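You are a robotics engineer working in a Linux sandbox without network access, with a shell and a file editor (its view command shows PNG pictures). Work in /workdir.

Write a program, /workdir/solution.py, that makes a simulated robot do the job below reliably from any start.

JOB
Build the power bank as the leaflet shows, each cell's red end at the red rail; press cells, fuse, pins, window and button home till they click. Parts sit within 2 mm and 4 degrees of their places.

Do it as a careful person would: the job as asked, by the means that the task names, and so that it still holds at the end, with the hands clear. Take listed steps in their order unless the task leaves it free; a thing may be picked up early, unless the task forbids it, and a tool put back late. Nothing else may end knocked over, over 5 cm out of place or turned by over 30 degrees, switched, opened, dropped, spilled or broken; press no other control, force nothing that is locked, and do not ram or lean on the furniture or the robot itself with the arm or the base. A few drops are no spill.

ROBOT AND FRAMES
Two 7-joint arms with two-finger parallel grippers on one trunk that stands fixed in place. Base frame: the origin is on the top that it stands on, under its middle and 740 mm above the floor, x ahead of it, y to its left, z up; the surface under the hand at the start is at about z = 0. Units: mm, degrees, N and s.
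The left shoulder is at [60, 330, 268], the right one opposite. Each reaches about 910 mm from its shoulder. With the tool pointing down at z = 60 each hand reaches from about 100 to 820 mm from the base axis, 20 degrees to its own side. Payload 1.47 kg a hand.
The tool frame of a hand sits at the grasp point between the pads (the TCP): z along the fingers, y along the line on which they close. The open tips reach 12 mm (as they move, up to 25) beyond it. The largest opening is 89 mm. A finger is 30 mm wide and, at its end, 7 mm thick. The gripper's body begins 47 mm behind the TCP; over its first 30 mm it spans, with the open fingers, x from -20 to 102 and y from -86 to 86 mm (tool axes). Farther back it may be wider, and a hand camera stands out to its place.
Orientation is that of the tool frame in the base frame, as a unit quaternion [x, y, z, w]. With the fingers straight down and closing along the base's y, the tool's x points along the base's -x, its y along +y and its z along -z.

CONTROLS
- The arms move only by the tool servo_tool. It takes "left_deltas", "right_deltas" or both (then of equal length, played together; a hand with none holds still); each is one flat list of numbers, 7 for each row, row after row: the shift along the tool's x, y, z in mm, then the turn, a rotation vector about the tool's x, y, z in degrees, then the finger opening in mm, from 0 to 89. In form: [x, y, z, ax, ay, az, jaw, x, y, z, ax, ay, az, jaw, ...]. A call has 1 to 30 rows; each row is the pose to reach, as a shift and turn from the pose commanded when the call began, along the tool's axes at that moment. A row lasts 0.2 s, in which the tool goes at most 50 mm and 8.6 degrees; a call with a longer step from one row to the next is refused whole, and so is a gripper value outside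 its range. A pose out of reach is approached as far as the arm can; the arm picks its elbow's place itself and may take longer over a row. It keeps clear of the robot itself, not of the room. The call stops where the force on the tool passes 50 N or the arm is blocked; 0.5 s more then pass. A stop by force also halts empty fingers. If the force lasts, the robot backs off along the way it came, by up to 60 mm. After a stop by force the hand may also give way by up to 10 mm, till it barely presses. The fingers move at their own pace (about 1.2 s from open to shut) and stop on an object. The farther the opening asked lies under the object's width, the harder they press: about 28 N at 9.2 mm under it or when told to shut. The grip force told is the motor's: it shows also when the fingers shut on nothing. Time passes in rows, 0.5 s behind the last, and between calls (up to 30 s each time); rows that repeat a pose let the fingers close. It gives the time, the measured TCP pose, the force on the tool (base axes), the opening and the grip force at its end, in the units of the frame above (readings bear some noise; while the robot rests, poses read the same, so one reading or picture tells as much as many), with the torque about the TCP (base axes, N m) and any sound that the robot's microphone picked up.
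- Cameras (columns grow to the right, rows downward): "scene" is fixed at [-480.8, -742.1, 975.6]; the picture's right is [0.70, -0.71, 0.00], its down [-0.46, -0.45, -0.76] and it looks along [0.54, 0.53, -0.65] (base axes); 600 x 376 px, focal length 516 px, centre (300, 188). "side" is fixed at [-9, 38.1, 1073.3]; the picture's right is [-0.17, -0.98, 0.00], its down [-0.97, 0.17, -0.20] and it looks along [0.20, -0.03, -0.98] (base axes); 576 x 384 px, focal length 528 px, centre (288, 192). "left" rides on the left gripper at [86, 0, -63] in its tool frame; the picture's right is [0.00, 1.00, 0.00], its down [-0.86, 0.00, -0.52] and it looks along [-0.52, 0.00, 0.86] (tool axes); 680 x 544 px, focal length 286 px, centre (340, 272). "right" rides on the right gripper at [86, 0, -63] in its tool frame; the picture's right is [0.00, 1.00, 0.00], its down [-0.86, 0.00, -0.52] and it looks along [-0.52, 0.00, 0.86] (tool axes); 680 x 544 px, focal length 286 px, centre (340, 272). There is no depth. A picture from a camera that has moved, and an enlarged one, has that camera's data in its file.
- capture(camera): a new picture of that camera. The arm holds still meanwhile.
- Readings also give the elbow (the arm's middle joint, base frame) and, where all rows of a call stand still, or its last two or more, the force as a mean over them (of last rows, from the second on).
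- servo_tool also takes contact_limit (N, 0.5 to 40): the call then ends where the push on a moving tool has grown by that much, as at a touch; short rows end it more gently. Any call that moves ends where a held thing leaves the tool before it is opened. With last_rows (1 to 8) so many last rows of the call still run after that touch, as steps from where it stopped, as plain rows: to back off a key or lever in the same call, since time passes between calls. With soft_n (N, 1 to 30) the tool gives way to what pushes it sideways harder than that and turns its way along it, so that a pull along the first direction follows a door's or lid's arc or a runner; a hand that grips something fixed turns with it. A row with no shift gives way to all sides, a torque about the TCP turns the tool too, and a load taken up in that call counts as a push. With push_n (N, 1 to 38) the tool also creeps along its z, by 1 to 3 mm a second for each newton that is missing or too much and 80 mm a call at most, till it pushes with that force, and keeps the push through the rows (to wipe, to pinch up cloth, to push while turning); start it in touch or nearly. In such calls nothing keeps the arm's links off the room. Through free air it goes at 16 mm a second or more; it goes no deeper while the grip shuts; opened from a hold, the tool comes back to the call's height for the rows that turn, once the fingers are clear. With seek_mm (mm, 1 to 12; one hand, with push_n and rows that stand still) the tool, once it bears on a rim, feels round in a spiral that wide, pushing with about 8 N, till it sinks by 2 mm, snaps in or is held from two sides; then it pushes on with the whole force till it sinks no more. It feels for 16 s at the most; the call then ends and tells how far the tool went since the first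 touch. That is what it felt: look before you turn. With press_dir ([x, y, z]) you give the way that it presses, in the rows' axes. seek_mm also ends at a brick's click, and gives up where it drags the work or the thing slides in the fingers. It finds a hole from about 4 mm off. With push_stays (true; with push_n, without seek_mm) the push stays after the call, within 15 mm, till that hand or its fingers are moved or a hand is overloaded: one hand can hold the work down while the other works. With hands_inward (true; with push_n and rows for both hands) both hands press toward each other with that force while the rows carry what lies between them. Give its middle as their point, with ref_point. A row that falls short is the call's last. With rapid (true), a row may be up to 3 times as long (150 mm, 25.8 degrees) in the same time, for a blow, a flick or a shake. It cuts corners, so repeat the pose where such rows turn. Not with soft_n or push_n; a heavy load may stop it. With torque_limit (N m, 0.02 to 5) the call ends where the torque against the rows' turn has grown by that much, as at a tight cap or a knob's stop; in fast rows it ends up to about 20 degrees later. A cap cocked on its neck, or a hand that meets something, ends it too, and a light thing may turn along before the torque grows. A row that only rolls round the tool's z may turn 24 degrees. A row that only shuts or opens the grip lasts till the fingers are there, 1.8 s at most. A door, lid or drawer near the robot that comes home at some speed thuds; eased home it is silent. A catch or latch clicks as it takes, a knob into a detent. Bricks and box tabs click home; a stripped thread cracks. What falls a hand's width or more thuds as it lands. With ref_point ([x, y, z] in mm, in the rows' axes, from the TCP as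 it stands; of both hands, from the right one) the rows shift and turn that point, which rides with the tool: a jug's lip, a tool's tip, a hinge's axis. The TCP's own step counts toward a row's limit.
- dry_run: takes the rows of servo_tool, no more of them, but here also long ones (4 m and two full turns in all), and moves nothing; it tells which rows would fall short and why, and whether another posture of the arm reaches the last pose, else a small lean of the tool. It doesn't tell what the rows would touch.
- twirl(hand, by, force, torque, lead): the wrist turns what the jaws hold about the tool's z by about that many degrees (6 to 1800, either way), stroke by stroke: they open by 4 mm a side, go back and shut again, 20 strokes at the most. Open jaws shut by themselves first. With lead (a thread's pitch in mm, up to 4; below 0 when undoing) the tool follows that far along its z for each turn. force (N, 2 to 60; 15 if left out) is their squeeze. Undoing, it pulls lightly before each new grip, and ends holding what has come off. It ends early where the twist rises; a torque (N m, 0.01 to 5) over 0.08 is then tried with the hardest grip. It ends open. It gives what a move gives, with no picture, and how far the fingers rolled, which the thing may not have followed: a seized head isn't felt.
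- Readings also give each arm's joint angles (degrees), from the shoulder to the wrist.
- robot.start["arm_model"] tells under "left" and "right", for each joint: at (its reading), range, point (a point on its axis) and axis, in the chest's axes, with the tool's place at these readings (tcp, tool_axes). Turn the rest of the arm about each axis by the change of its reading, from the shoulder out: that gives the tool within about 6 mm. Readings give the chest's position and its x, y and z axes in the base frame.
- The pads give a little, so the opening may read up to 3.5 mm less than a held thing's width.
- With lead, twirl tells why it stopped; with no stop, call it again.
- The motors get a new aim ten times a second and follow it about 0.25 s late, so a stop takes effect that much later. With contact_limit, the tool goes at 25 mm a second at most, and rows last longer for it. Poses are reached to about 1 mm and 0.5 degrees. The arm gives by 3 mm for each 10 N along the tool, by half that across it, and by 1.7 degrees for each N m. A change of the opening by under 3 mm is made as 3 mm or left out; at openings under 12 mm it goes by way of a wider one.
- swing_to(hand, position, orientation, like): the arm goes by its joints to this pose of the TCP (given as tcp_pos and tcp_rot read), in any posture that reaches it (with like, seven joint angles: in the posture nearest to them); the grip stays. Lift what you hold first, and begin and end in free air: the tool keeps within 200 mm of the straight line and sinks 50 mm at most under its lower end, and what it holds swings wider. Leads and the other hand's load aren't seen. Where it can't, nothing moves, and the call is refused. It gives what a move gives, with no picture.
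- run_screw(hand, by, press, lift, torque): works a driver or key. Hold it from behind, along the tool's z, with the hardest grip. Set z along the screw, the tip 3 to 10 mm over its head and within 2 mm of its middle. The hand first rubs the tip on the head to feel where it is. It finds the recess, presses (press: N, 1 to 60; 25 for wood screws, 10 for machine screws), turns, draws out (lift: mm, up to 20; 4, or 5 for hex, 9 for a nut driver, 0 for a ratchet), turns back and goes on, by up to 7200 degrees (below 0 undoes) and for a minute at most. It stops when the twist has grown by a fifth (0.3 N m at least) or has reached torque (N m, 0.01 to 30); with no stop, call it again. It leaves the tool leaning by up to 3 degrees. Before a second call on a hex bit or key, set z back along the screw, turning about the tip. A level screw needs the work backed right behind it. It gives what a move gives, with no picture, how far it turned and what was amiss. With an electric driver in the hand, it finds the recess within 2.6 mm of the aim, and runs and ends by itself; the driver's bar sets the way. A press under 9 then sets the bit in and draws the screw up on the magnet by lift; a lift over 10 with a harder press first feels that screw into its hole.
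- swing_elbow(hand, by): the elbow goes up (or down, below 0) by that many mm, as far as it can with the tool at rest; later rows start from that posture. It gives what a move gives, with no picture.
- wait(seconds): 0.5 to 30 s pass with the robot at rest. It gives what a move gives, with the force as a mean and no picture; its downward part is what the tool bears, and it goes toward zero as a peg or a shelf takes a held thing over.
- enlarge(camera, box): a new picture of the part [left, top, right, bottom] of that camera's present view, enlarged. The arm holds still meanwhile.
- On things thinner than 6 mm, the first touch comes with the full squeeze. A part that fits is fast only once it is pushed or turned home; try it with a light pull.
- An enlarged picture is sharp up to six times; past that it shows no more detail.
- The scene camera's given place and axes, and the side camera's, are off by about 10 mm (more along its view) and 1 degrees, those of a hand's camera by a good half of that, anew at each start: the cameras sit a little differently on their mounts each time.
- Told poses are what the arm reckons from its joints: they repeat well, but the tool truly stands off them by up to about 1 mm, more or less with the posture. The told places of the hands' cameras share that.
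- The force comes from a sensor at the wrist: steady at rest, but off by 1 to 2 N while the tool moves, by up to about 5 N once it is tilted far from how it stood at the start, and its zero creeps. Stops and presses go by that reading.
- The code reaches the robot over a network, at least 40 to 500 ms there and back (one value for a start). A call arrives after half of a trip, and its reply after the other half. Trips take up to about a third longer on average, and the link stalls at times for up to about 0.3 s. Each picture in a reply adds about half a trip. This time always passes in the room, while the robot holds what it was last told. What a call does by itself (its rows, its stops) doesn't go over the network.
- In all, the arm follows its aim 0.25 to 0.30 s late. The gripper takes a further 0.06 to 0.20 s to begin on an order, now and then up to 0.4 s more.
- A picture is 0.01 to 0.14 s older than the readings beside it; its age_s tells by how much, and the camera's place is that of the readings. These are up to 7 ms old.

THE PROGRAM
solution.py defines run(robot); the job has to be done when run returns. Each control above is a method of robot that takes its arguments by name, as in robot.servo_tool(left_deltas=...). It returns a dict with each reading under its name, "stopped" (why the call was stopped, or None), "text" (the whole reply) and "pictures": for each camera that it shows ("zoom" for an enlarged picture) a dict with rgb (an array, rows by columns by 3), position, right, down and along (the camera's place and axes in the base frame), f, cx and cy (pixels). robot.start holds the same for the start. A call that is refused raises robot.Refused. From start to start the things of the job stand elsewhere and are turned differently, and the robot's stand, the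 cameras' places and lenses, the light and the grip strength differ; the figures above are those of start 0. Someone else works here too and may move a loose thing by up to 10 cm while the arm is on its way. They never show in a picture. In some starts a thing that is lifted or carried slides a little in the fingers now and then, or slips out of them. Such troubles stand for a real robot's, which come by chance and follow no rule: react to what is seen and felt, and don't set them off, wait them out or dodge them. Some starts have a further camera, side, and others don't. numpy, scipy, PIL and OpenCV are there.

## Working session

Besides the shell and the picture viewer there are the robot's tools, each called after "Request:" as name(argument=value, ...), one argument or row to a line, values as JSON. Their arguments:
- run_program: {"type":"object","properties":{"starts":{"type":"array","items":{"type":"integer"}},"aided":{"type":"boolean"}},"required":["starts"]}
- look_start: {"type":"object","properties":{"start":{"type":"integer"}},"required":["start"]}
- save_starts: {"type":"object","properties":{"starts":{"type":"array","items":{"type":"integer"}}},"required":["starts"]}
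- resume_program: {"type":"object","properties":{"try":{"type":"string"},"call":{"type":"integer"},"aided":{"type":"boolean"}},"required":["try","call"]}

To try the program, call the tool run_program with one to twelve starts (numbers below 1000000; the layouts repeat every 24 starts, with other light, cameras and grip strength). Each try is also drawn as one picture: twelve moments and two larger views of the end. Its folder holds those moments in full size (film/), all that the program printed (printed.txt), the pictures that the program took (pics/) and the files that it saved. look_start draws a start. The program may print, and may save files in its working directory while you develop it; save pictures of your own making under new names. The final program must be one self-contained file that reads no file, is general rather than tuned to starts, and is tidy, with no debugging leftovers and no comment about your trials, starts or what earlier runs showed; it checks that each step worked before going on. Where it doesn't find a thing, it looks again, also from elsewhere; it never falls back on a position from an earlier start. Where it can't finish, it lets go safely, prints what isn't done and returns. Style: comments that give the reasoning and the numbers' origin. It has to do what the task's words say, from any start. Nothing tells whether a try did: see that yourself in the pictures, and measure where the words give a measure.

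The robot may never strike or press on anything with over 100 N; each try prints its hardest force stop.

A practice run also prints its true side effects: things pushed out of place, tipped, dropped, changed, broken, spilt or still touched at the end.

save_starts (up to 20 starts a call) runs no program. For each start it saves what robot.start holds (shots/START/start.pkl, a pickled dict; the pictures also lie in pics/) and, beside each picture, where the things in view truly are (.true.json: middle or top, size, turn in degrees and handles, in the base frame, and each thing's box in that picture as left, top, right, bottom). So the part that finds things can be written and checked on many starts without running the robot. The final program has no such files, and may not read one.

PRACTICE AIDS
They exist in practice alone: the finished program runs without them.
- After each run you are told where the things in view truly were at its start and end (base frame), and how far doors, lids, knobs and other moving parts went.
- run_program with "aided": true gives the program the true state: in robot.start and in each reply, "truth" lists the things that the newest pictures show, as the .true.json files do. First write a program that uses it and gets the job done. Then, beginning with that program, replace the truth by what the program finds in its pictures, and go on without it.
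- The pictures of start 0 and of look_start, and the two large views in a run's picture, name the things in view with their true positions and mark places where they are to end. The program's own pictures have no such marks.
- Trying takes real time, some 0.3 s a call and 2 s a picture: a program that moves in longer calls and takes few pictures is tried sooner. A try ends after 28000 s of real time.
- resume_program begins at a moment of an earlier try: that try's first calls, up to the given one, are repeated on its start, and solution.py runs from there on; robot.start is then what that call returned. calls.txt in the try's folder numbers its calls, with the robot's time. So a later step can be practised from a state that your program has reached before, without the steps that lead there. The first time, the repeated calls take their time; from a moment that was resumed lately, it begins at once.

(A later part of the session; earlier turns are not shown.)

```bash
cd /workdir/dev; cat find.py
```

```text
#IMPORTS
from eye import *
#END

UP, DOWN = (0, 0, 1), (0, 0, -1)
FLANKS = [(1, 0, 0), (-1, 0, 0), (0, 1, 0), (0, -1, 0)]
MARKINGS = {'torch': ('yellow', 'metal'), 'cell': ('red', 'green')}  # the colour of the marking that tells which way round, and the body's


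def resting(up):
    """The orientation of a thing that turns this side of it up."""
    return frame(EX if abs(unit(up)[0]) < 0.9 else EY, up)[:3, :3].T


class Thing:
    """A thing on the table or in a hand. It is found by cues: a colour, the least and most length and the least
    width of its patch, and that patch's middle on the thing. ups: the sides that it may turn up. period: the turn about
    its z axis after which it looks the same; 0 if it is round. levels: how high its lowest point may lie."""

    def __init__(self, name, solids, cues, ups=(UP,), period=360, levels=(0, 4)):
        self.name, self.solids, self.cues, self.ups, self.period, self.levels = name, solids, cues, ups, period, levels
        self.points = np.vstack([s.points for s in solids])
        self.middle = (self.points.min(axis=0) + self.points.max(axis=0)) / 2
        self.radius = np.linalg.norm(self.points - self.middle, axis=1).max()
        self.skin = np.vstack([np.linspace(*ends, int(np.linalg.norm(ends[1] - ends[0]) / 3) + 2) for s in solids for ends in s.ends])
        self.big = self.radius > 100
        self.hand = self.local = None
        self.last = None                                            # where it was when it was lost
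        self.tries = self.misses = 0                                # how often it was its turn, and how often a grasp failed
        self.clicked = False

    @property
    def T(self):
        return self.local if self.hand is None else self.hand.T @ self.local

    @property
    def place(self):
        return apply(self.T, self.middle)

    def put(self, T, hand=None):
        """Note its pose, and the hand that holds it."""
        self.hand, self.local = hand, T if hand is None else inv(hand.T) @ T

    def lose(self):
        self.last = self.place + (self.hand.overrun if self.hand else 0)
        self.hand = self.local = None

    def leeway(self, height=0.7):
        return stiffness((10, 10, height), (0.1, 0.1, 10) if self.big else (4, 4, 10) if self.radius > 25 else 12)

    def levelled(self, T, level):
        """The pose nearest to T in which it rests squarely on a level face at that height."""
        up, k = T[2, :3], np.abs(T[2, :3]).argmax()
        side = np.eye(3)[k] * np.sign(up[k]) if self.period or k == 2 else unit(up * (1, 1, 0))
        flat = pose(T[:3, :3] @ Rotation.align_vectors([up], [side])[0].as_matrix(), apply(T, self.middle)) @ shift(*-self.middle)
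        return shift(z=level - apply(flat, self.points)[:, 2].min()) @ flat

    def judge(self, T, pics, prior, known, reaches=(3, 2, 1.2, 0.8, 0.5)):
        """The pose near T that close pictures show, as (merit, pose). The merit counts sharp edges and right colours alike."""
        T, share = fit(self.solids, T, pics, prior, reaches, known)
        return (share + agreement(pics, self.solids, T, blur=0.6, screens=known)[0]) / 2 - self.stains(T, pics, known), T

    def stains(self, T, pics, known):
        """What speaks against this pose of a part whose outline is the same several ways round: the mm² of its body that
        show the marking's colour, and the other way about, which glare can do too. The torch's lens shows 40 mm² at least."""
        if self.name not in MARKINGS:
            return 0.0
        marks, area = [s for s in self.solids if s.colour == MARKINGS[self.name][0]], 0
        for pic in pics:
            rays = apply(T, self.middle) + lattice(self.radius, 1) @ pic.T[:3, :3].T - pic.eye
            front = depth_to([(self.solids, T)], pic.eye, rays) + 1 / np.linalg.norm(rays, axis=1)
            shown = (front < depth_to([*known, *pic.screens], pic.eye, rays)) & pic.inside(pic.project(pic.eye + rays))
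            marked, plain = (shown & (sample(pic.like(colour), pic.project(pic.eye + rays)[None])[0] > 0.5) for colour in MARKINGS[self.name])
            near = np.array([depth_to([(marks, shift(*step) @ T)], pic.eye, rays) < front for step in lattice(1, 1) @ pic.T[:3, :3].T])
            area += np.sum(marked & ~near.any(axis=0)) + 0.25 * np.sum(plain & near.all(axis=0))
        return min(0.01 * area / len(pics), 0.4)

    def locate(self, pics, spot, point, known, radius, angle=None):
        """Its best pose with that spot of it within radius of the point, as (agreement, pose). angle: that of its sides."""
        found = []
        for up in self.ups:
            period = (self.period or 1) if up in (UP, DOWN) else 360
            yaws = np.arange(0, period, min(20, 280 / self.radius))
            if angle is not None:
                yaws = [angle + a + d for a in range(0, period, 90) for d in (-2, 0, 2)]
            poses = [pose(turn(EZ, yaw) @ resting(up), point) @ shift(*-np.asarray(spot, float)) for yaw in yaws]
            poses = [shift(z=-apply(T, self.points)[:, 2].min()) @ T for T in poses]
            found += match(self.solids, poses, pics, lattice(radius, max(1.5, radius / 6), self.levels), max(1.6, radius / 8))[:1]
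        best = max(score for score, _ in found)
        poses = [fit(self.solids, T, pics, self.leeway(), screens=known)[0] for score, T in found if score > max(0.15, 0.7 * best)]
        found = [(agreement(pics, self.solids, T, blur=0.6, screens=known)[0] - 0.5 * self.stains(T, pics, known), T) for T in poses]
        return max(found or [(0, None)], key=lambda f: f[0])

    def perches(self, pics, place, reach, known, step):
        """The spots within reach of this place at which the middle of its body may lie after a fall: a little above the
        table or what stands on it, and where every picture shows one of its colours."""
        sky, ground = np.r_[place[:2], 5000], place * (1, 1, 0) + lattice(reach, step)
        below = 5000 * (1 - np.minimum(depth_to(known, sky, ground - sky), 1))
        side, body = int(np.sqrt(len(below))), np.sort(self.solids[0].high - self.solids[0].low) / 2
        beside = cv2.dilate(below.reshape(side, side), np.ones((2 * int(0.7 * self.radius / step) + 1,) * 2)).ravel()
        spots = ground[:, None] + (below[:, None] + np.arange(body[0] - step * (0.5 + 3 * self.big), 30, step))[..., None] * EZ
        fits = spots[..., 2] < np.minimum(beside, below + 15)[:, None] + min(body[2], body[0] + 8) + step
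        tints = {s.colour for s in self.solids if s.colour in COLOURS} | ({'white'} if self.name == 'torch' else set())
        for pic in pics:
            fits &= np.max([sample(pic.like(tint), pic.project(spots)) for tint in tints], axis=0) > 0.3
        return spots[fits][np.argsort(np.linalg.norm((spots[fits] - place)[:, :2], axis=1))[:6000]]

    def tumbled(self, pics, place, reach, known, random):
        """Rough poses at which these close pictures may show it if it lies on any side, askew, or on top of other things."""
        step, body = np.clip(self.radius / 9, 2, 4), self.solids[0].middle
        spots = self.perches(pics, place, reach, known, step)
        if not len(spots):
            return []
        middle, found = np.median(spots, axis=0), []
        ups = self.ups if self.radius > 50 else {*self.ups, UP, DOWN, *FLANKS}         # long flat things land as they were held
        turns = [Rotation.from_rotvec(askew * random.normal(0, min(0.3, 7 / self.radius), 3)).as_matrix() @ turn(EZ, yaw) @ resting(up)
                 for up in ups for yaw in np.arange(0, 360, min(20, 400 / self.radius)) for askew in (0, 1)]
        poses = [pose(R, middle) @ shift(*-body) for R in turns if np.ptp(self.points @ R[2]) < 50]        # long things don't stand
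        scores = np.array([agreement(pics, self.solids, T, spots - middle, 0.8 * step).astype(np.float32) for T in poses])
        for _ in range(6):                                          # look-alikes may lie near, so several places get their turn
            near = np.linalg.norm(spots - spots[scores.max(axis=0).argmax()], axis=1) < 4 * step
            for k in np.argsort(-scores[:, near].max(axis=1))[:4]:
                T = shift(*spots[near][scores[k, near].argmax()] - middle) @ poses[k]
                for size in (step, step, step / 2, step / 2):
                    pivot, angle = shift(*apply(T, body)), min(5, 90 / self.radius) * size
                    nearby = [pivot @ spin(axis, a) @ inv(pivot) @ T for axis in np.eye(3) for a in (-angle, angle)]
                    T = match(self.solids, [T, *nearby], pics, size * lattice(1, 0.5, (-1, 0, 1)), 0.8 * size)[0][1]
                found.append(T)
            scores[:, near] = 0
        return found

    def candidates(self, pics, known):
        """Poses at which the pictures may show this thing, as (agreement, pose)."""
        found = []
        for colour, shortest, longest, thin, spot in self.cues:
            alike = [(solids, T) for solids, T in known if solids not in (LID_TRAY, PARTS_TRAY) and any(s.colour == colour for s in solids)]
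            height, tried = np.mean(self.levels) + (spot[2] if self.big else 7), []
            for middle, length, angle in patches(pics, colour, height, alike, thin):
                if shortest < length < longest and all(np.linalg.norm(middle - p) > 6 for p in tried):
                    tried.append(middle)
                    long = self.radius > 50
                    found.append(self.locate(best_views(pics, middle), spot, middle, known, 15 if long else 7.5, angle if long else None))
        return found


def best_views(pics, point, n=3):
    """The pictures that show this point, the steepest first."""
    showing = [pic for pic in pics if pic.inside(pic.project(point)) and np.isinf(depth_to(pic.screens, pic.eye, np.array([point - pic.eye]))[0])]
    return sorted(showing or pics, key=lambda pic: -unit(pic.eye - point)[2])[:n]


def all_things():
    """The things, in the order in which they are looked for: what is found explains its patches away."""
    rolling = [UP, (0, 1, 0.35), (0, 1, 0), (0, 1, -0.35), DOWN]
    return ([Thing('case', CASE, [('red', 70, 160, 1, (-16.5, 35.4, 18)), ('grey', 170, 250, 21, (0, 0, 12))], levels=(0,)),
             Thing('parts tray', PARTS_TRAY, [('blue', 200, 300, 3, (0, 0, 4))], levels=(0,)),
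             Thing('lid tray', LID_TRAY, [('blue', 200, 300, 3, (0, 0, 4))], levels=(0,)),
             Thing('lid', LID, [('grey', 150, 240, 21, (0, 0, 18))])]
            + [Thing('pad', PAD, [('white', 100, 160, 7, (0, 0, 5))], period=180, levels=(0, 4, 11)) for _ in range(2)]
            + [Thing('cell', CELL, [('red', 10, 45, 3, (0, 0, 27))], [(0, 1, -0.17), (0, 1, 0), (0, 1, 0.17)], 0, (0, 5)) for _ in range(6)]
            + [Thing('pin', PIN, [('orange', 8, 45, 5, (0, 0, 6))], rolling, 0) for _ in range(4)]
            + [Thing('button', BUTTON, [('red', 8, 30, 5, (0, 0, 4))], rolling, 0),
               Thing('torch', TORCH, [('yellow', 8, 30, 1, (0, 6.5, 14))]),
               Thing('fuse', FUSE, [('yellow', 8, 35, 3, (0, 0, 6))], [UP, (0, 1, 0), DOWN, (1, 0, 0)], 180, (0, 4, 5.6)),
               Thing('board', BOARD, [('black', 8, 50, 5, (0, 0, 13)), ('pcb', 15, 50, 1, (0, 3, 8))]),
               Thing('window', WINDOW, [('black', 10, 35, 7, (0, 0, 6)), ('glass', 10, 35, 7, (0, 0, 6))], period=90, levels=(0, 4, 6))])


GOOD = 0.6                                                          # the merit of a part that is plainly at the pose tried
SURE = 0.4                                                          # things agree by 0.5 to 0.9, look-alikes by less
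SPOTS = (('right', (260, -300)), ('left', (240, -20)), ('left', (260, 170)), ('left', (250, 340)))     # these cover the table


class Bench:
    """The robot, and what it knows of the things on the table."""

    def __init__(self, robot):
        self.rig = Rig(robot, Hand)
        self.things = all_things()
        self.case, *self.trays, self.lid = self.things[:4]
        self.leaflet, self.leaflet_score = shift(420, -90), 0.0
        self.doubts = []                                            # (name, place) where a closer look has not borne a find out
        self.random = np.random.default_rng(2)

    def known(self, *but):
        return [(thing.solids, thing.T) for thing in self.things if thing.local is not None and thing not in but]

    def over_case(self, points, margin=0.0):
        """Whether any of these points is over the case."""
        return self.case.local is not None and (np.abs(apply(inv(self.case.T), points)[..., :2]) < np.add((104, 41), margin)).all(axis=-1).any()

    def covered(self):
        """Whether the lid, though not fitted, has fallen on the case or may have."""
        lid = self.lid
        if lid.local is None:
            return lid.last is not None and self.over_case(lid.last, 60)
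        return lid in self.things and self.over_case(apply(lid.T, lid.skin), -3)

    def level_at(self, point):
        """The height of the table or the tray's floor under this point."""
        floors = [(tray.solids[0], apply(inv(tray.T), point)) for tray in self.trays if tray.local is not None]
        return max([floor.high[2] for floor, at in floors if (np.abs(at[:2]) < floor.high[:2]).all()], default=0)

    def overlook(self, hand, spot, stray=0.0):
        """A panorama of the table round this spot, from a viewpoint that strays by about so many mm."""
        point = np.array([*(spot + self.random.normal(0, stray, 2)), 0])
        yaws = self.random.permutation(12)[:4 if stray else 12] * 30
        hand.go_to_any([hand.facing(point, 270, yaw, tilt, 0.1) for yaw in yaws for tilt in (15, 25)])
        return hand.panorama()

    def calibrate(self):
        """Find each camera's place on its hand, by its own fingers and by the case seen from all round."""
        hands = self.rig.right, self.rig.left
        for hand in hands:
            hand.find_fingers()
        for stray in (0, 30, 60, 60):
            self.search([self.overlook(hands[0], (220, -80), stray)], [self.case])
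            if self.case.T is not None:
                break
        else:
            raise Failed('the case is nowhere to be seen')
        for hand in hands:
            pics = []
            for yaw in range(0, 360, 90):
                with contextlib.suppress(NoWay):
                    hand.go_to_any([hand.facing(self.case.T[:3, 3], 190, yaw + d, tilt) for d in (-30, 0, 30) for tilt in (-10, 0, 10)])
                    pics.append(hand.picture(apply(self.case.T, self.case.points * 1.1)))
            self.case.put(hand.calibrate(self.case.T, pics))

    def possible(self, thing, T):
        """Whether a thing can be there: not inside another or the table, nor in the leaflet, which shows pictures of them all."""
        place = apply(T, thing.middle)
        x, y, _ = apply(inv(self.leaflet), place)
        if x > 0 and abs(y) < 210 + 0.3 * x or place[2] < -2:
            return False
        if thing.big:
            return thing not in self.trays or all(t.local is None or np.linalg.norm(place - t.place) > 60 for t in self.trays)
        body, trays = thing.solids[0], [(tray.solids, tray.T) for tray in self.trays if tray.local is not None]
        core = np.vstack(np.linspace(body.middle, (body.points + body.middle) / 2, 4))     # the fuse on its stand looks like a torch sunk in that
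        return (gaps(apply(T, [[body.middle]]), self.known(thing, *self.trays) + ARM_FEET, 5).min() > 0.8
                and gaps(apply(T, core)[None], trays, 5).min() > -2.6)

    def doubted(self, thing, T):
        """How often a thing of this kind was sought in vain at that pose."""
        return sum(name == thing.name and np.linalg.norm(apply(T, thing.middle) - place) < 12 for name, place in self.doubts)

    def find_leaflet(self, pics):
        """Place the leaflet by its white lower edge. It stands across the back of the table, turned by up to 6 degrees."""
        poses = [shift(420, -90) @ spin(EZ, a) for a in np.arange(-7, 7.1, 0.5)]
        shifts = np.array([(x, y, 0) for x in np.arange(-30, 31, 1.5) for y in range(-135, 136, 3)])
        score, T = match(LEAFLET_FOOT, poses, pics, shifts, 1.5)[0]
        print('leaflet', round(score, 2), T[:2, 3])  #DEV
        if score > self.leaflet_score:
            self.leaflet, self.leaflet_score = T, score

    def search(self, pics, things, wanted=None):
        """Look in the pictures for those of these things that are lost; harder for those of the wanted name."""
        for name in dict.fromkeys(thing.name for thing in things if thing.local is None):
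            lost = [thing for thing in things if thing.name == name and thing.local is None]
            found = [(score, T) for score, T in lost[0].candidates(pics, self.known()) if T is not None]
            for score, T in sorted(((score - 0.12 * self.doubted(lost[0], T), T) for score, T in found), key=lambda f: -f[0]):
                if lost and score > SURE * (0.7 if lost[0] in self.trays or name == wanted else 1) and self.possible(lost[0], T):
                    print('found', name, round(score, 2), apply(T, lost[0].middle))  #DEV
                    lost.pop().put(T)
                    continue
                print('  not', name, round(score, 2), T is not None and T[:3, 3]) if score > 0.3 else 0  #DEV

    def survey(self, stray=0.0, wanted=None):
        """Look over the whole table: forget what is no longer at its place, and find what is lost."""
        TAG[0] = 'sur'  #DEV
        pics = []
        for name, spot in SPOTS:
            for hand in sorted(self.rig.arms, key=lambda hand: hand.name != name):
                with contextlib.suppress(NoWay):
                    pics.append(self.overlook(hand, spot, stray))
                    break
        if self.leaflet_score < SURE:
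            self.find_leaflet(pics)
        for thing in self.things:
            if thing.local is not None and not (thing is self.case and self.covered()):
                views = best_views(pics, thing.place)
                T = fit(thing.solids, thing.T, views, thing.leeway(), screens=self.known(thing))[0]
                if agreement(views, thing.solids, T, blur=0.6, screens=self.known(thing))[0] < 0.75 * SURE:
                    print('gone', thing.name, thing.place)  #DEV
                    thing.lose()
        self.search(pics, self.things, wanted)

    def close_ups(self, place, reach):
        """Two close pictures of what lies within reach of this place, from sides at least 30 degrees apart."""
        hands, pics = sorted(self.rig.arms, key=lambda hand: hand.chain.side * (-170 - place[1])), []
        for hand, ranges in [(hand, ranges) for hand in hands for ranges in ((130, 160), (200, 250))]:
            views = [hand.facing(place, far + reach, yaw, tilt, 0.1) for yaw in range(0, 360, 30)
                     for far, tilt in ((ranges[0], 0), (ranges[0], 25), (ranges[1], 45), (ranges[1], -15))]
            with contextlib.suppress(NoWay):
                while len(pics) < 2:
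                    hand.go_to_any([T for T in views if all(unit((T @ hand.mount)[:3, 3] - place) @ unit(pic.eye - place) < 0.86 for pic in pics)])
                    pics.append(hand.picture(around(place[None], reach)))
        if not pics:
            raise NoWay('no camera gets there')
        return pics

    def loosely(self, part, T, pics):
        """The part's pose near T in these close pictures, free in height and tilt, as (merit, pose). It loses merit where
        it would sink into something or hang in the air."""
        known = self.known(part)
        merit, T = part.judge(T, pics, part.leeway(2), known)
        skin = apply(T, part.skin)
        off = abs(min(skin[:, 2].min(), gaps(skin[None], known, 6).min()))
        return merit - 0.1 * (len(pics) < 2) - np.clip(0.04 * (off - 1), 0, 0.12), T

    def fallen(self, part, pics, place, reach):
        """The best pose, as (merit, pose), of a part that may lie anyhow within reach of this place."""
        dump(self, part, pics, place, reach)  #DEV
        found = [self.loosely(part, T, pics) for T in part.tumbled(pics, place, reach, self.known(part), self.random)]
        print('fallen', part.name, place, [(round(float(m), 2), apply(T, part.middle).round().tolist(), self.possible(part, T)) for m, T in sorted(found, key=lambda f: -f[0])[:4]], pics[0].name[:4])  #DEV
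        return max([f for f in found if self.possible(part, f[1])] + [(0, None)], key=lambda f: f[0])

    def settle(self, part, starts, pics):
        """The part's best pose in these close pictures, from these rough ones, as (merit, pose). Pictures tell the height
        and the tilt far less well than the rest, so a pose in which it rests flat on a known level has a head start."""
        known, found = self.known(part), [self.loosely(part, T, pics) for T in starts]
        free = max(found, key=lambda f: f[0])[1]
        on_tray = self.level_at(apply(free, part.middle)) > 0
        for level in [level for level in part.levels if (level > 0) == on_tray]:
            poses = [part.levelled(T, level) for T in (free, starts[0])]
            for T in (*poses, match(part.solids, poses, pics, lattice(5, 1), 1.2, known)[0][1]):
                merit, T = part.judge(T, pics, stiffness((5, 5, 0.15), (0.05, 0.05, 5)), known)
                found.append((merit + 0.05, T))
        print('settle', part.name, len(pics), [round(f[0], 2) for f in found])  #DEV
        return max(found, key=lambda f: f[0])

    def refit(self, part, pics, place, reach):
        """Set right the other things that these close pictures of a place show."""
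        for thing in self.things:
            if thing is self.case and self.covered():
                continue
            if thing is not part and thing.local is not None and np.linalg.norm(thing.place - place) < reach + thing.radius:
                T, share = fit(thing.solids, thing.T, pics, stiffness((2, 2, 0.5), (0.05, 0.05, 0.5) if thing.big else 5), screens=self.known(thing))
                if share > 0.3:
                    thing.put(T)

    def inspect(self, part):
        """Look at a part closely, and set it and its neighbours right."""
        TAG[0] = 'look_' + part.name  #DEV
        place, reach = part.place, max(part.radius + 10, 42)
        pics = self.close_ups(place, reach)
        anew = None if part.radius > 50 else part.locate(pics, part.middle, place, self.known(part), 9)[1]
        merit, T = self.settle(part, [T for T in (part.T, anew) if T is not None], pics)
        if merit < GOOD + 0.1 and part is not self.case:
            merit, T = max((merit, T), self.fallen(part, pics, place, 25), key=lambda f: f[0])
        print('inspect', part.name, round(merit, 2), place, apply(T, part.middle), 'up', T[2, :3])  #DEV
        if merit < (SURE if self.doubted(part, part.T) else GOOD):
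            self.doubts.append((part.name, place))
            part.lose()
            raise Failed(f'the {part.name} is not where it was')
        part.put(T)
        self.refit(part, pics, place, reach)

    def hunt(self, part, place, reach=70):
        """Look closely for a lost part round this place; whether it is there."""
        TAG[0] = 'hunt_' + part.name  #DEV
        place = np.r_[place[:2], 15]
        pics = self.close_ups(place, reach + 0.7 * part.radius)
        self.refit(part, pics, place, reach)
        merit, T = self.fallen(part, pics, place, reach)
        if T is not None and merit - 0.12 * self.doubted(part, T) > SURE + 0.1:
            part.put(T)
        return part.local is not None
```

```bash
cd /workdir; grep -E "^(plan|drag |inspect|FAILED|SLIPPED|SABOT|put down|proceed|grasp|hover)" runs/045_start45/log.txt | cut -c1-230 | head -70; cat dev/dv.py | head -60; cat dev/mo.py; cat /tmp/t4.py
```

```text
inspect window 0.85 [196.46  92.06  12.79] [196.22  92.37  12.97] up [ 0. -0.  1.]
plan [(23.8, 'left', 23.8, 10), (25.3, 'left', 23.8, 10), (25.7, 'left', 23.8, 10), (25.7, 'right', 23.8, 10), (25.9, 'right', 23.8, 10)] picks 34 {'left': 108, 'right': 76}
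grasp left 23.8 [ 0.    0.   26.59] [ 0. -0. -1.]  foot [133.85]
hover window 0.74 [ 0.03  0.4   0.37 -0.02  0.07  0.07] lean 0.0 p003
proceed install 5.2
SABOTAGE window 1.0 [317.26 -21.53  93.69]
SLIPPED the left hand has lost its part 983
inspect window 0.79 [309.6  -81.66   2.79] [310.82 -80.13   4.52] up [ 0.    0.01 -1.  ]
drag window left push 148 [310.82 -80.13   4.52] [ 0. 39.  0.] [-0.15 -0.12 -0.98] [ 0.93  0.33 -0.18] foot [219.69 248.4 ]
hover window 0.79 [-0.1  -0.07  0.    0.02  0.03 -0.08] lean 11.0 p013
inspect window 0.8 [310.65 -41.3    4.52] [311.25 -43.9    4.63] up [ 0.  0. -1.]
drag window left push 150 [311.25 -43.9    4.63] [ 0. 39.  0.] [ 0.06 -0.05 -1.  ] [ 1.   -0.02  0.06] foot [242.89 273.63]
hover window 0.79 [-0.17 -0.14 -0.37  0.01 -0.15 -0.09] lean 4.0 p016
inspect window 0.75 [310.66  -4.53   4.26] [313.65  -7.56   4.46] up [ 0.  0. -1.]
plan [(156.3, 'left', 23.8, 2), (157.6, 'right', 23.8, 2), (158.9, 'left', 23.8, 2), (159.9, 'right', 23.8, 2), (159.9, 'left', 23.8, 2)] picks 1291 {'left': 108, 'right': 76}
grasp left 23.8 [-3.88  0.   28.36] [-0.71  0.    0.71]  foot [218.48]
hover window 0.65 [-0.22 -0.46 -0.54 -0.03  0.02 -0.57] lean 45.0 p019
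proceed put_down 50.0
put down window 44 [(108, [320.0, -25.0, 40.0]), (109, [320.0, -45.0, 40.0]), (112, [320.0, -95.0, 40.0])]
inspect window 0.77 [320.13   0.27  23.3 ] [319.58  -0.89  11.85] up [-1.  0. -0.]
plan [(49.4, 'left', 23.8, 10), (50.6, 'right', 23.8, 10), (53.4, 'left', 23.8, 2), (54.6, 'right', 23.8, 2), (142.6, 'left', 23.8, 2)] picks 28 {'left': 108, 'right': 76}
grasp left 23.8 [ 8.12  0.   32.61] [-0.71  0.   -0.71]  foot [225.39]
hover window 0.65 [ 0.19 -0.06  0.16  0.14 -0.02  0.05] lean 45.0 p022
proceed install 19.1
SABOTAGE window 0.15 [330.77 -30.74 107.53]
SLIPPED the left hand has lost its part 1094
inspect window 0.65 [324.97 -11.56   7.33] [323.47 -11.78   4.77] up [ 0.  0. -1.]
drag window left push 147 [323.47 -11.78   4.77] [ 0. 27.  0.] [-0.01 -0.01 -1.  ] [-0.98  0.19  0.01] foot [259.64 269.48]
hover window 0.49 [-0.1   0.08  0.11  0.04 -0.05 -0.08] lean 1.0 p028
inspect window 0.62 [323.78  15.22   4.88] [326.28  12.44   4.77] up [ 0.  0. -1.]
drag window left push 155 [326.28  12.44   4.77] [ 7.5  12.99  0.  ] [-0.05 -0.01 -1.  ] [ 0.94 -0.35 -0.05] foot [278.02 285.78]
hover window 0.65 [ 0.13 -0.07  0.02  0.02  0.01 -0.07] lean 3.0 p031
inspect window 0.8 [334.47  25.27   4.79] [330.6   24.27   4.86] up [-0.  0. -1.]
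drag window left push 159 [330.6   24.27   4.86] [-27.   0.   0.] [ 0.02 -0.02 -1.  ] [ 0.13  0.99 -0.02] foot [279.76 259.27]
hover window 0.63 [-0.03 -0.05 -0.27  0.08 -0.11  0.07] lean 1.0 p034
inspect window 0.86 [304.06  24.14   4.59] [307.18  28.05   4.4 ] up [-0.  0. -1.]
drag window left push 163 [307.18  28.05   4.4 ] [  7.5  -12.99   0.  ] [-0.15  0.02 -0.99] [-0.98 -0.16  0.15] foot [242.14 256.92]
hover window 0.44 [-0.07 -0.14  0.08  0.01 -0.01  0.06] lean 9.0 p037
inspect window 0.63 [315.08  15.24   4.48] [313.9   17.44   4.87] up [ 0.  0. -1.]
drag window left push 159 [313.9   17.44   4.87] [-12.99   7.5    0.  ] [-0.01 -0.05 -1.  ] [-0.38 -0.92  0.05] foot [248.9  246.47]
hover window 0.64 [-1.49 -0.53 -0.07  0.02  0.03 -0.1 ] lean 2.0 p040
inspect window 0.71 [299.25  24.24   4.8 ] [301.1   22.87   4.9 ] up [ 0.  0. -1.]
drag window left push 167 [301.1   22.87   4.9 ] [12.99 -7.5   0.  ] [-0.02  0.43 -0.9 ] [0.51 0.78 0.36] foot [262.81 266.46]
hover window 0.82 [ 0.27  0.2  -0.2  -0.01 -0.02 -0.1 ] lean 26.0 p043
inspect window 0.82 [314.25  15.36   4.7 ] [311.99  17.48   4.51] up [-0.  0. -1.]
drag window left push 162 [311.99  17.48   4.51] [  7.5  -12.99   0.  ] [-0.06 -0.04 -1.  ] [ 0.99  0.09 -0.06] foot [246.6  261.39]
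hover window 0.78 [-0.18  0.09 -0.44 -0.01 -0.07 -0.04] lean 4.0 p046
inspect window 0.79 [319.38   4.6    4.08] [317.7    7.18   4.76] up [-0. -0. -1.]
drag window left push 158 [317.7    7.18   4.76] [ 0. 15.  0.] [-0.11 -0.07 -0.99] [ 0.99  0.1  -0.12] foot [279.29 284.78]
hover window 0.74 [-0.24 -0.22 -0.16  0.08 -0.13 -0.04] lean 7.0 p049
inspect window 0.87 [317.4   21.71   4.6 ] [318.27  17.59   4.53] up [ 0.  0. -1.]
drag window left push 159 [318.27  17.59   4.53] [-12.99   7.5    0.  ] [-0.05 -0.01 -1.  ] [ 0.54  0.84 -0.03] foot [299.29 285.48]
hover window 0.78 [-0.37 -0.03 -0.23  0.06 -0.01 -0.2 ] lean 3.0 p052
inspect window 0.85 [304.99  25.18   4.3 ] [307.4   24.27   4.4 ] up [-0.  0. -1.]
drag window left push 163 [307.4   24.27   4.4 ] [12.99 -7.5   0.  ] [ 0.06 -0.02 -1.  ] [0.56 0.83 0.02] foot [235.35 248.64]
hover window 0.79 [ 0.08 -0.26 -0.49  0.15  0.02 -0.06] lean 3.0 p055
inspect window 0.85 [320.59  16.17   3.91] [318.31  18.04   4.72] up [-0. -0. -1.]
drag window left push 164 [318.31  18.04   4.72] [  0. -15.   0.] [ 0.07 -0.02 -1.  ] [-0.96 -0.28 -0.06] foot [254.57 265.84]
hover window 0.5 [-0.29 -0.24  0.14  0.03 -0.05  0.06] lean 4.0 p058
inspect window 0.56 [317.78   2.91   4.86] [320.77   7.01   4.94] up [ 0.  0. -1.]
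FAILED the window is not where it was 1292
inspect window 0.81 [318.68   4.52   3.36] [320.61   7.29   4.2 ] up [ 0.   -0.02 -1.  ]
drag window left push 162 [320.61   7.29   4.2 ] [ -7.5  -12.99   0.  ] [-0.  0. -1.] [ 0.87 -0.49 -0.  ] foot [267.07 272.58]
hover window 0.68 [ 0.13  0.13 -0.19  0.02 -0.16  0.19] lean 0.0 p067
inspect window 0.85 [313.52  -5.7    4.01] [315.24  -3.76   4.55] up [ 0. -0. -1.]
drag window left push 162 [315.24  -3.76   4.55] [-12.99   7.5    0.  ] [ 0. -0. -1.] [ 0.5   0.87 -0.  ] foot [275.21 273.35]
hover window 0.73 [-0.46  0.18 -0.43  0.03 -0.07 -0.1 ] lean 0.0 p070
inspect window 0.82 [302.07   4.05   4.12] [304.22   2.61   4.7 ] up [ 0.  0. -1.]
drag window left push 166 [304.22   2.61   4.7 ] [12.99  7.5   0.  ] [-0.05 -0.02 -1.  ] [ 0.3  -0.95  0.  ] foot [252.8  267.16]
hover window 0.83 [-0.22 -0.04 -0.12  0.13 -0.05 -0.44] lean 3.0 p073
import sys,glob,pickle
sys.path.insert(0,'/workdir/dev')
from shapes import *
np.set_printoptions(precision=2,suppress=True,linewidth=200)
def load(f): return pickle.load(open(f,'rb'))
MOUNT=pose(np.column_stack([EY,turn(EY,-31.14)@-EX,turn(EY,-31.14)@EZ]),(86.2,0,-62.7))
def told(p): return pose(Rotation.from_matrix(np.array([p['right'],p['down'],p['along']]).T).as_matrix(),p['position'])
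def tool(p):
    T=told(p)@inv(MOUNT); T[:3,3]=p['T'][:3,3]; return T
def overlay(pic,things,scale=1,col=(255,0,255),spacing=0.7):
    im=cv2.resize(pic.rgb,None,fx=scale,fy=scale,interpolation=cv2.INTER_CUBIC) if scale!=1 else pic.rgb.copy()
    for i,(solids,T) in enumerate(things):
        w,px,n,k=visible_outline(pic,solids,T,spacing,[t for j,t in enumerate(things) if j!=i])
        for u in (px+0.5)*scale-0.5:
            im[int(round(u[1])),int(round(u[0]))]=col
    return im
def show(ims,cols=3,f='/tmp/a.png'):
    h=max(i.shape[0] for i in ims); w=max(i.shape[1] for i in ims)
    rows=-(-len(ims)//cols); W=np.zeros((rows*h,cols*w,3),np.uint8)
    for k,i in enumerate(ims): W[k//cols*h:k//cols*h+i.shape[0],k%cols*w:k%cols*w+i.shape[1]]=i
    cv2.imwrite(f,W[...,::-1])
def rect(pic,T,z,xr,yr,s=3,grid=20):
    x,y=np.meshgrid(np.arange(xr[0],xr[1],1/s),np.arange(yr[1],yr[0],-1/s))
    im=(255*sample(pic.rgb,pic.project(apply(T,np.dstack([x,y,0*x+z]))))).astype(np.uint8)
    for g in range(int(np.ceil(xr[0]/grid))*grid,int(xr[1]),grid):
        u=int((g-xr[0])*s); im[::4,u]=(255,255,0); cv2.putText(im,str(g),(u+2,12),0,.4,(255,0,255),1)
    for g in range(int(np.ceil(yr[0]/grid))*grid+grid,int(yr[1]),grid):
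        v=int((yr[1]-g)*s); im[v,::4]=(255,255,0); cv2.putText(im,str(g),(2,v-2),0,.4,(255,0,255),1)
    return im
def lp(f,mount=None):
    f=f[:-4]; d=load(f+'.pkl'); d['rgb']=cv2.imread(f+'.png')[...,::-1].copy(); d['T']=d['tool']
    pic=Picture(d,d['tool']@(d['mount'] if mount is None else mount),[(fingers(round(d['gap'],1)),d['tool']),(fingers(round(d['ogap'],1)),d['oT'])]); pic.tool=d['tool']; pic.d=d; pic.name=f.split('/')[-1]; return pic

import json
def truth(n):
    seen={}
    for f in glob.glob(f'/workdir/shots/{n%24}/pics/*.true.json'):
        for t in json.load(open(f))['things']: seen[(t['name'],tuple(t['centre']))]=t
    return list(seen.values())
def mosaic(pics,z=5,xr=(90,450),yr=(-440,470),s=1.5):
    y,x=np.meshgrid(np.arange(yr[1],yr[0],-1/s),np.arange(xr[1],xr[0],-1/s)); P=np.dstack([x,y,0*x+z]); best=np.zeros(x.shape); im=np.zeros(x.shape+(3,),np.uint8)
    for p in pics:
        px=p.project(P); w=p.inside(px)*sample(uncovered(p,()),px)*unit(p.eye-P)[...,2]; m=w>best; im[m]=255*sample(p.rgb,px)[m]; best=np.maximum(best,w)
    return im

def crop(p,P,r=22,n=150,things=()):
    u=p.project(np.array(P,float)); h=r*p.scale(P); g=np.linspace(-h,h,n); px=np.dstack(np.meshgrid(u[0]+g,u[1]+g)); im=(255*sample(p.rgb,px)).astype(np.uint8)
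    for so,T in things:
        for v in (visible_outline(p,so,T,0.8)[1]-u+h)*(n-1)/(2*h):
            if 0<=v[0]<n-1 and 0<=v[1]<n-1: im[int(round(v[1])),int(round(v[0]))]=(255,0,255)
    return im
# mo.py run pattern [cols] : montage of kept pictures
import sys,glob,cv2,numpy as np
fs=[f for p in sys.argv[2].split(',') for f in sorted(glob.glob(f'/workdir/runs/{sys.argv[1]}/p*{p}*.png'))]
cols=int(sys.argv[3]) if len(sys.argv)>3 else 4
w=1360//cols; h=w*4//5; W=np.zeros((-(-len(fs)//cols)*h,cols*w,3),np.uint8)
for k,f in enumerate(fs):
    im=cv2.resize(cv2.imread(f),(w,h),interpolation=cv2.INTER_AREA); cv2.putText(im,f.split('/')[-1][1:-4],(3,12),0,.45,(0,255,255),1); W[k//cols*h:k//cols*h+h,k%cols*w:k%cols*w+w]=im
cv2.imwrite('/tmp/a.png',W)
from dv import *
from find import *
part=[t for t in all_things() if t.name=='torch'][0]
c=shift(0,-.45,7.55)
from scipy.spatial.transform import Rotation as Ro
alts=[spin(EX,a)@spin(EZ,b) for a in (0,90,180,270) for b in (0,180)]
for fs,T in load('/tmp/torch.pkl'):
    pics=[lp(f) for f in fs]; out=[]
    for A in alts:
        m,U=part.judge(T@c@A@inv(c),pics,part.leeway(2),()); out.append(f'{m:.2f}({part.stains(U,pics,()):.2f})')
    print(fs[0][14:30],*out)
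```

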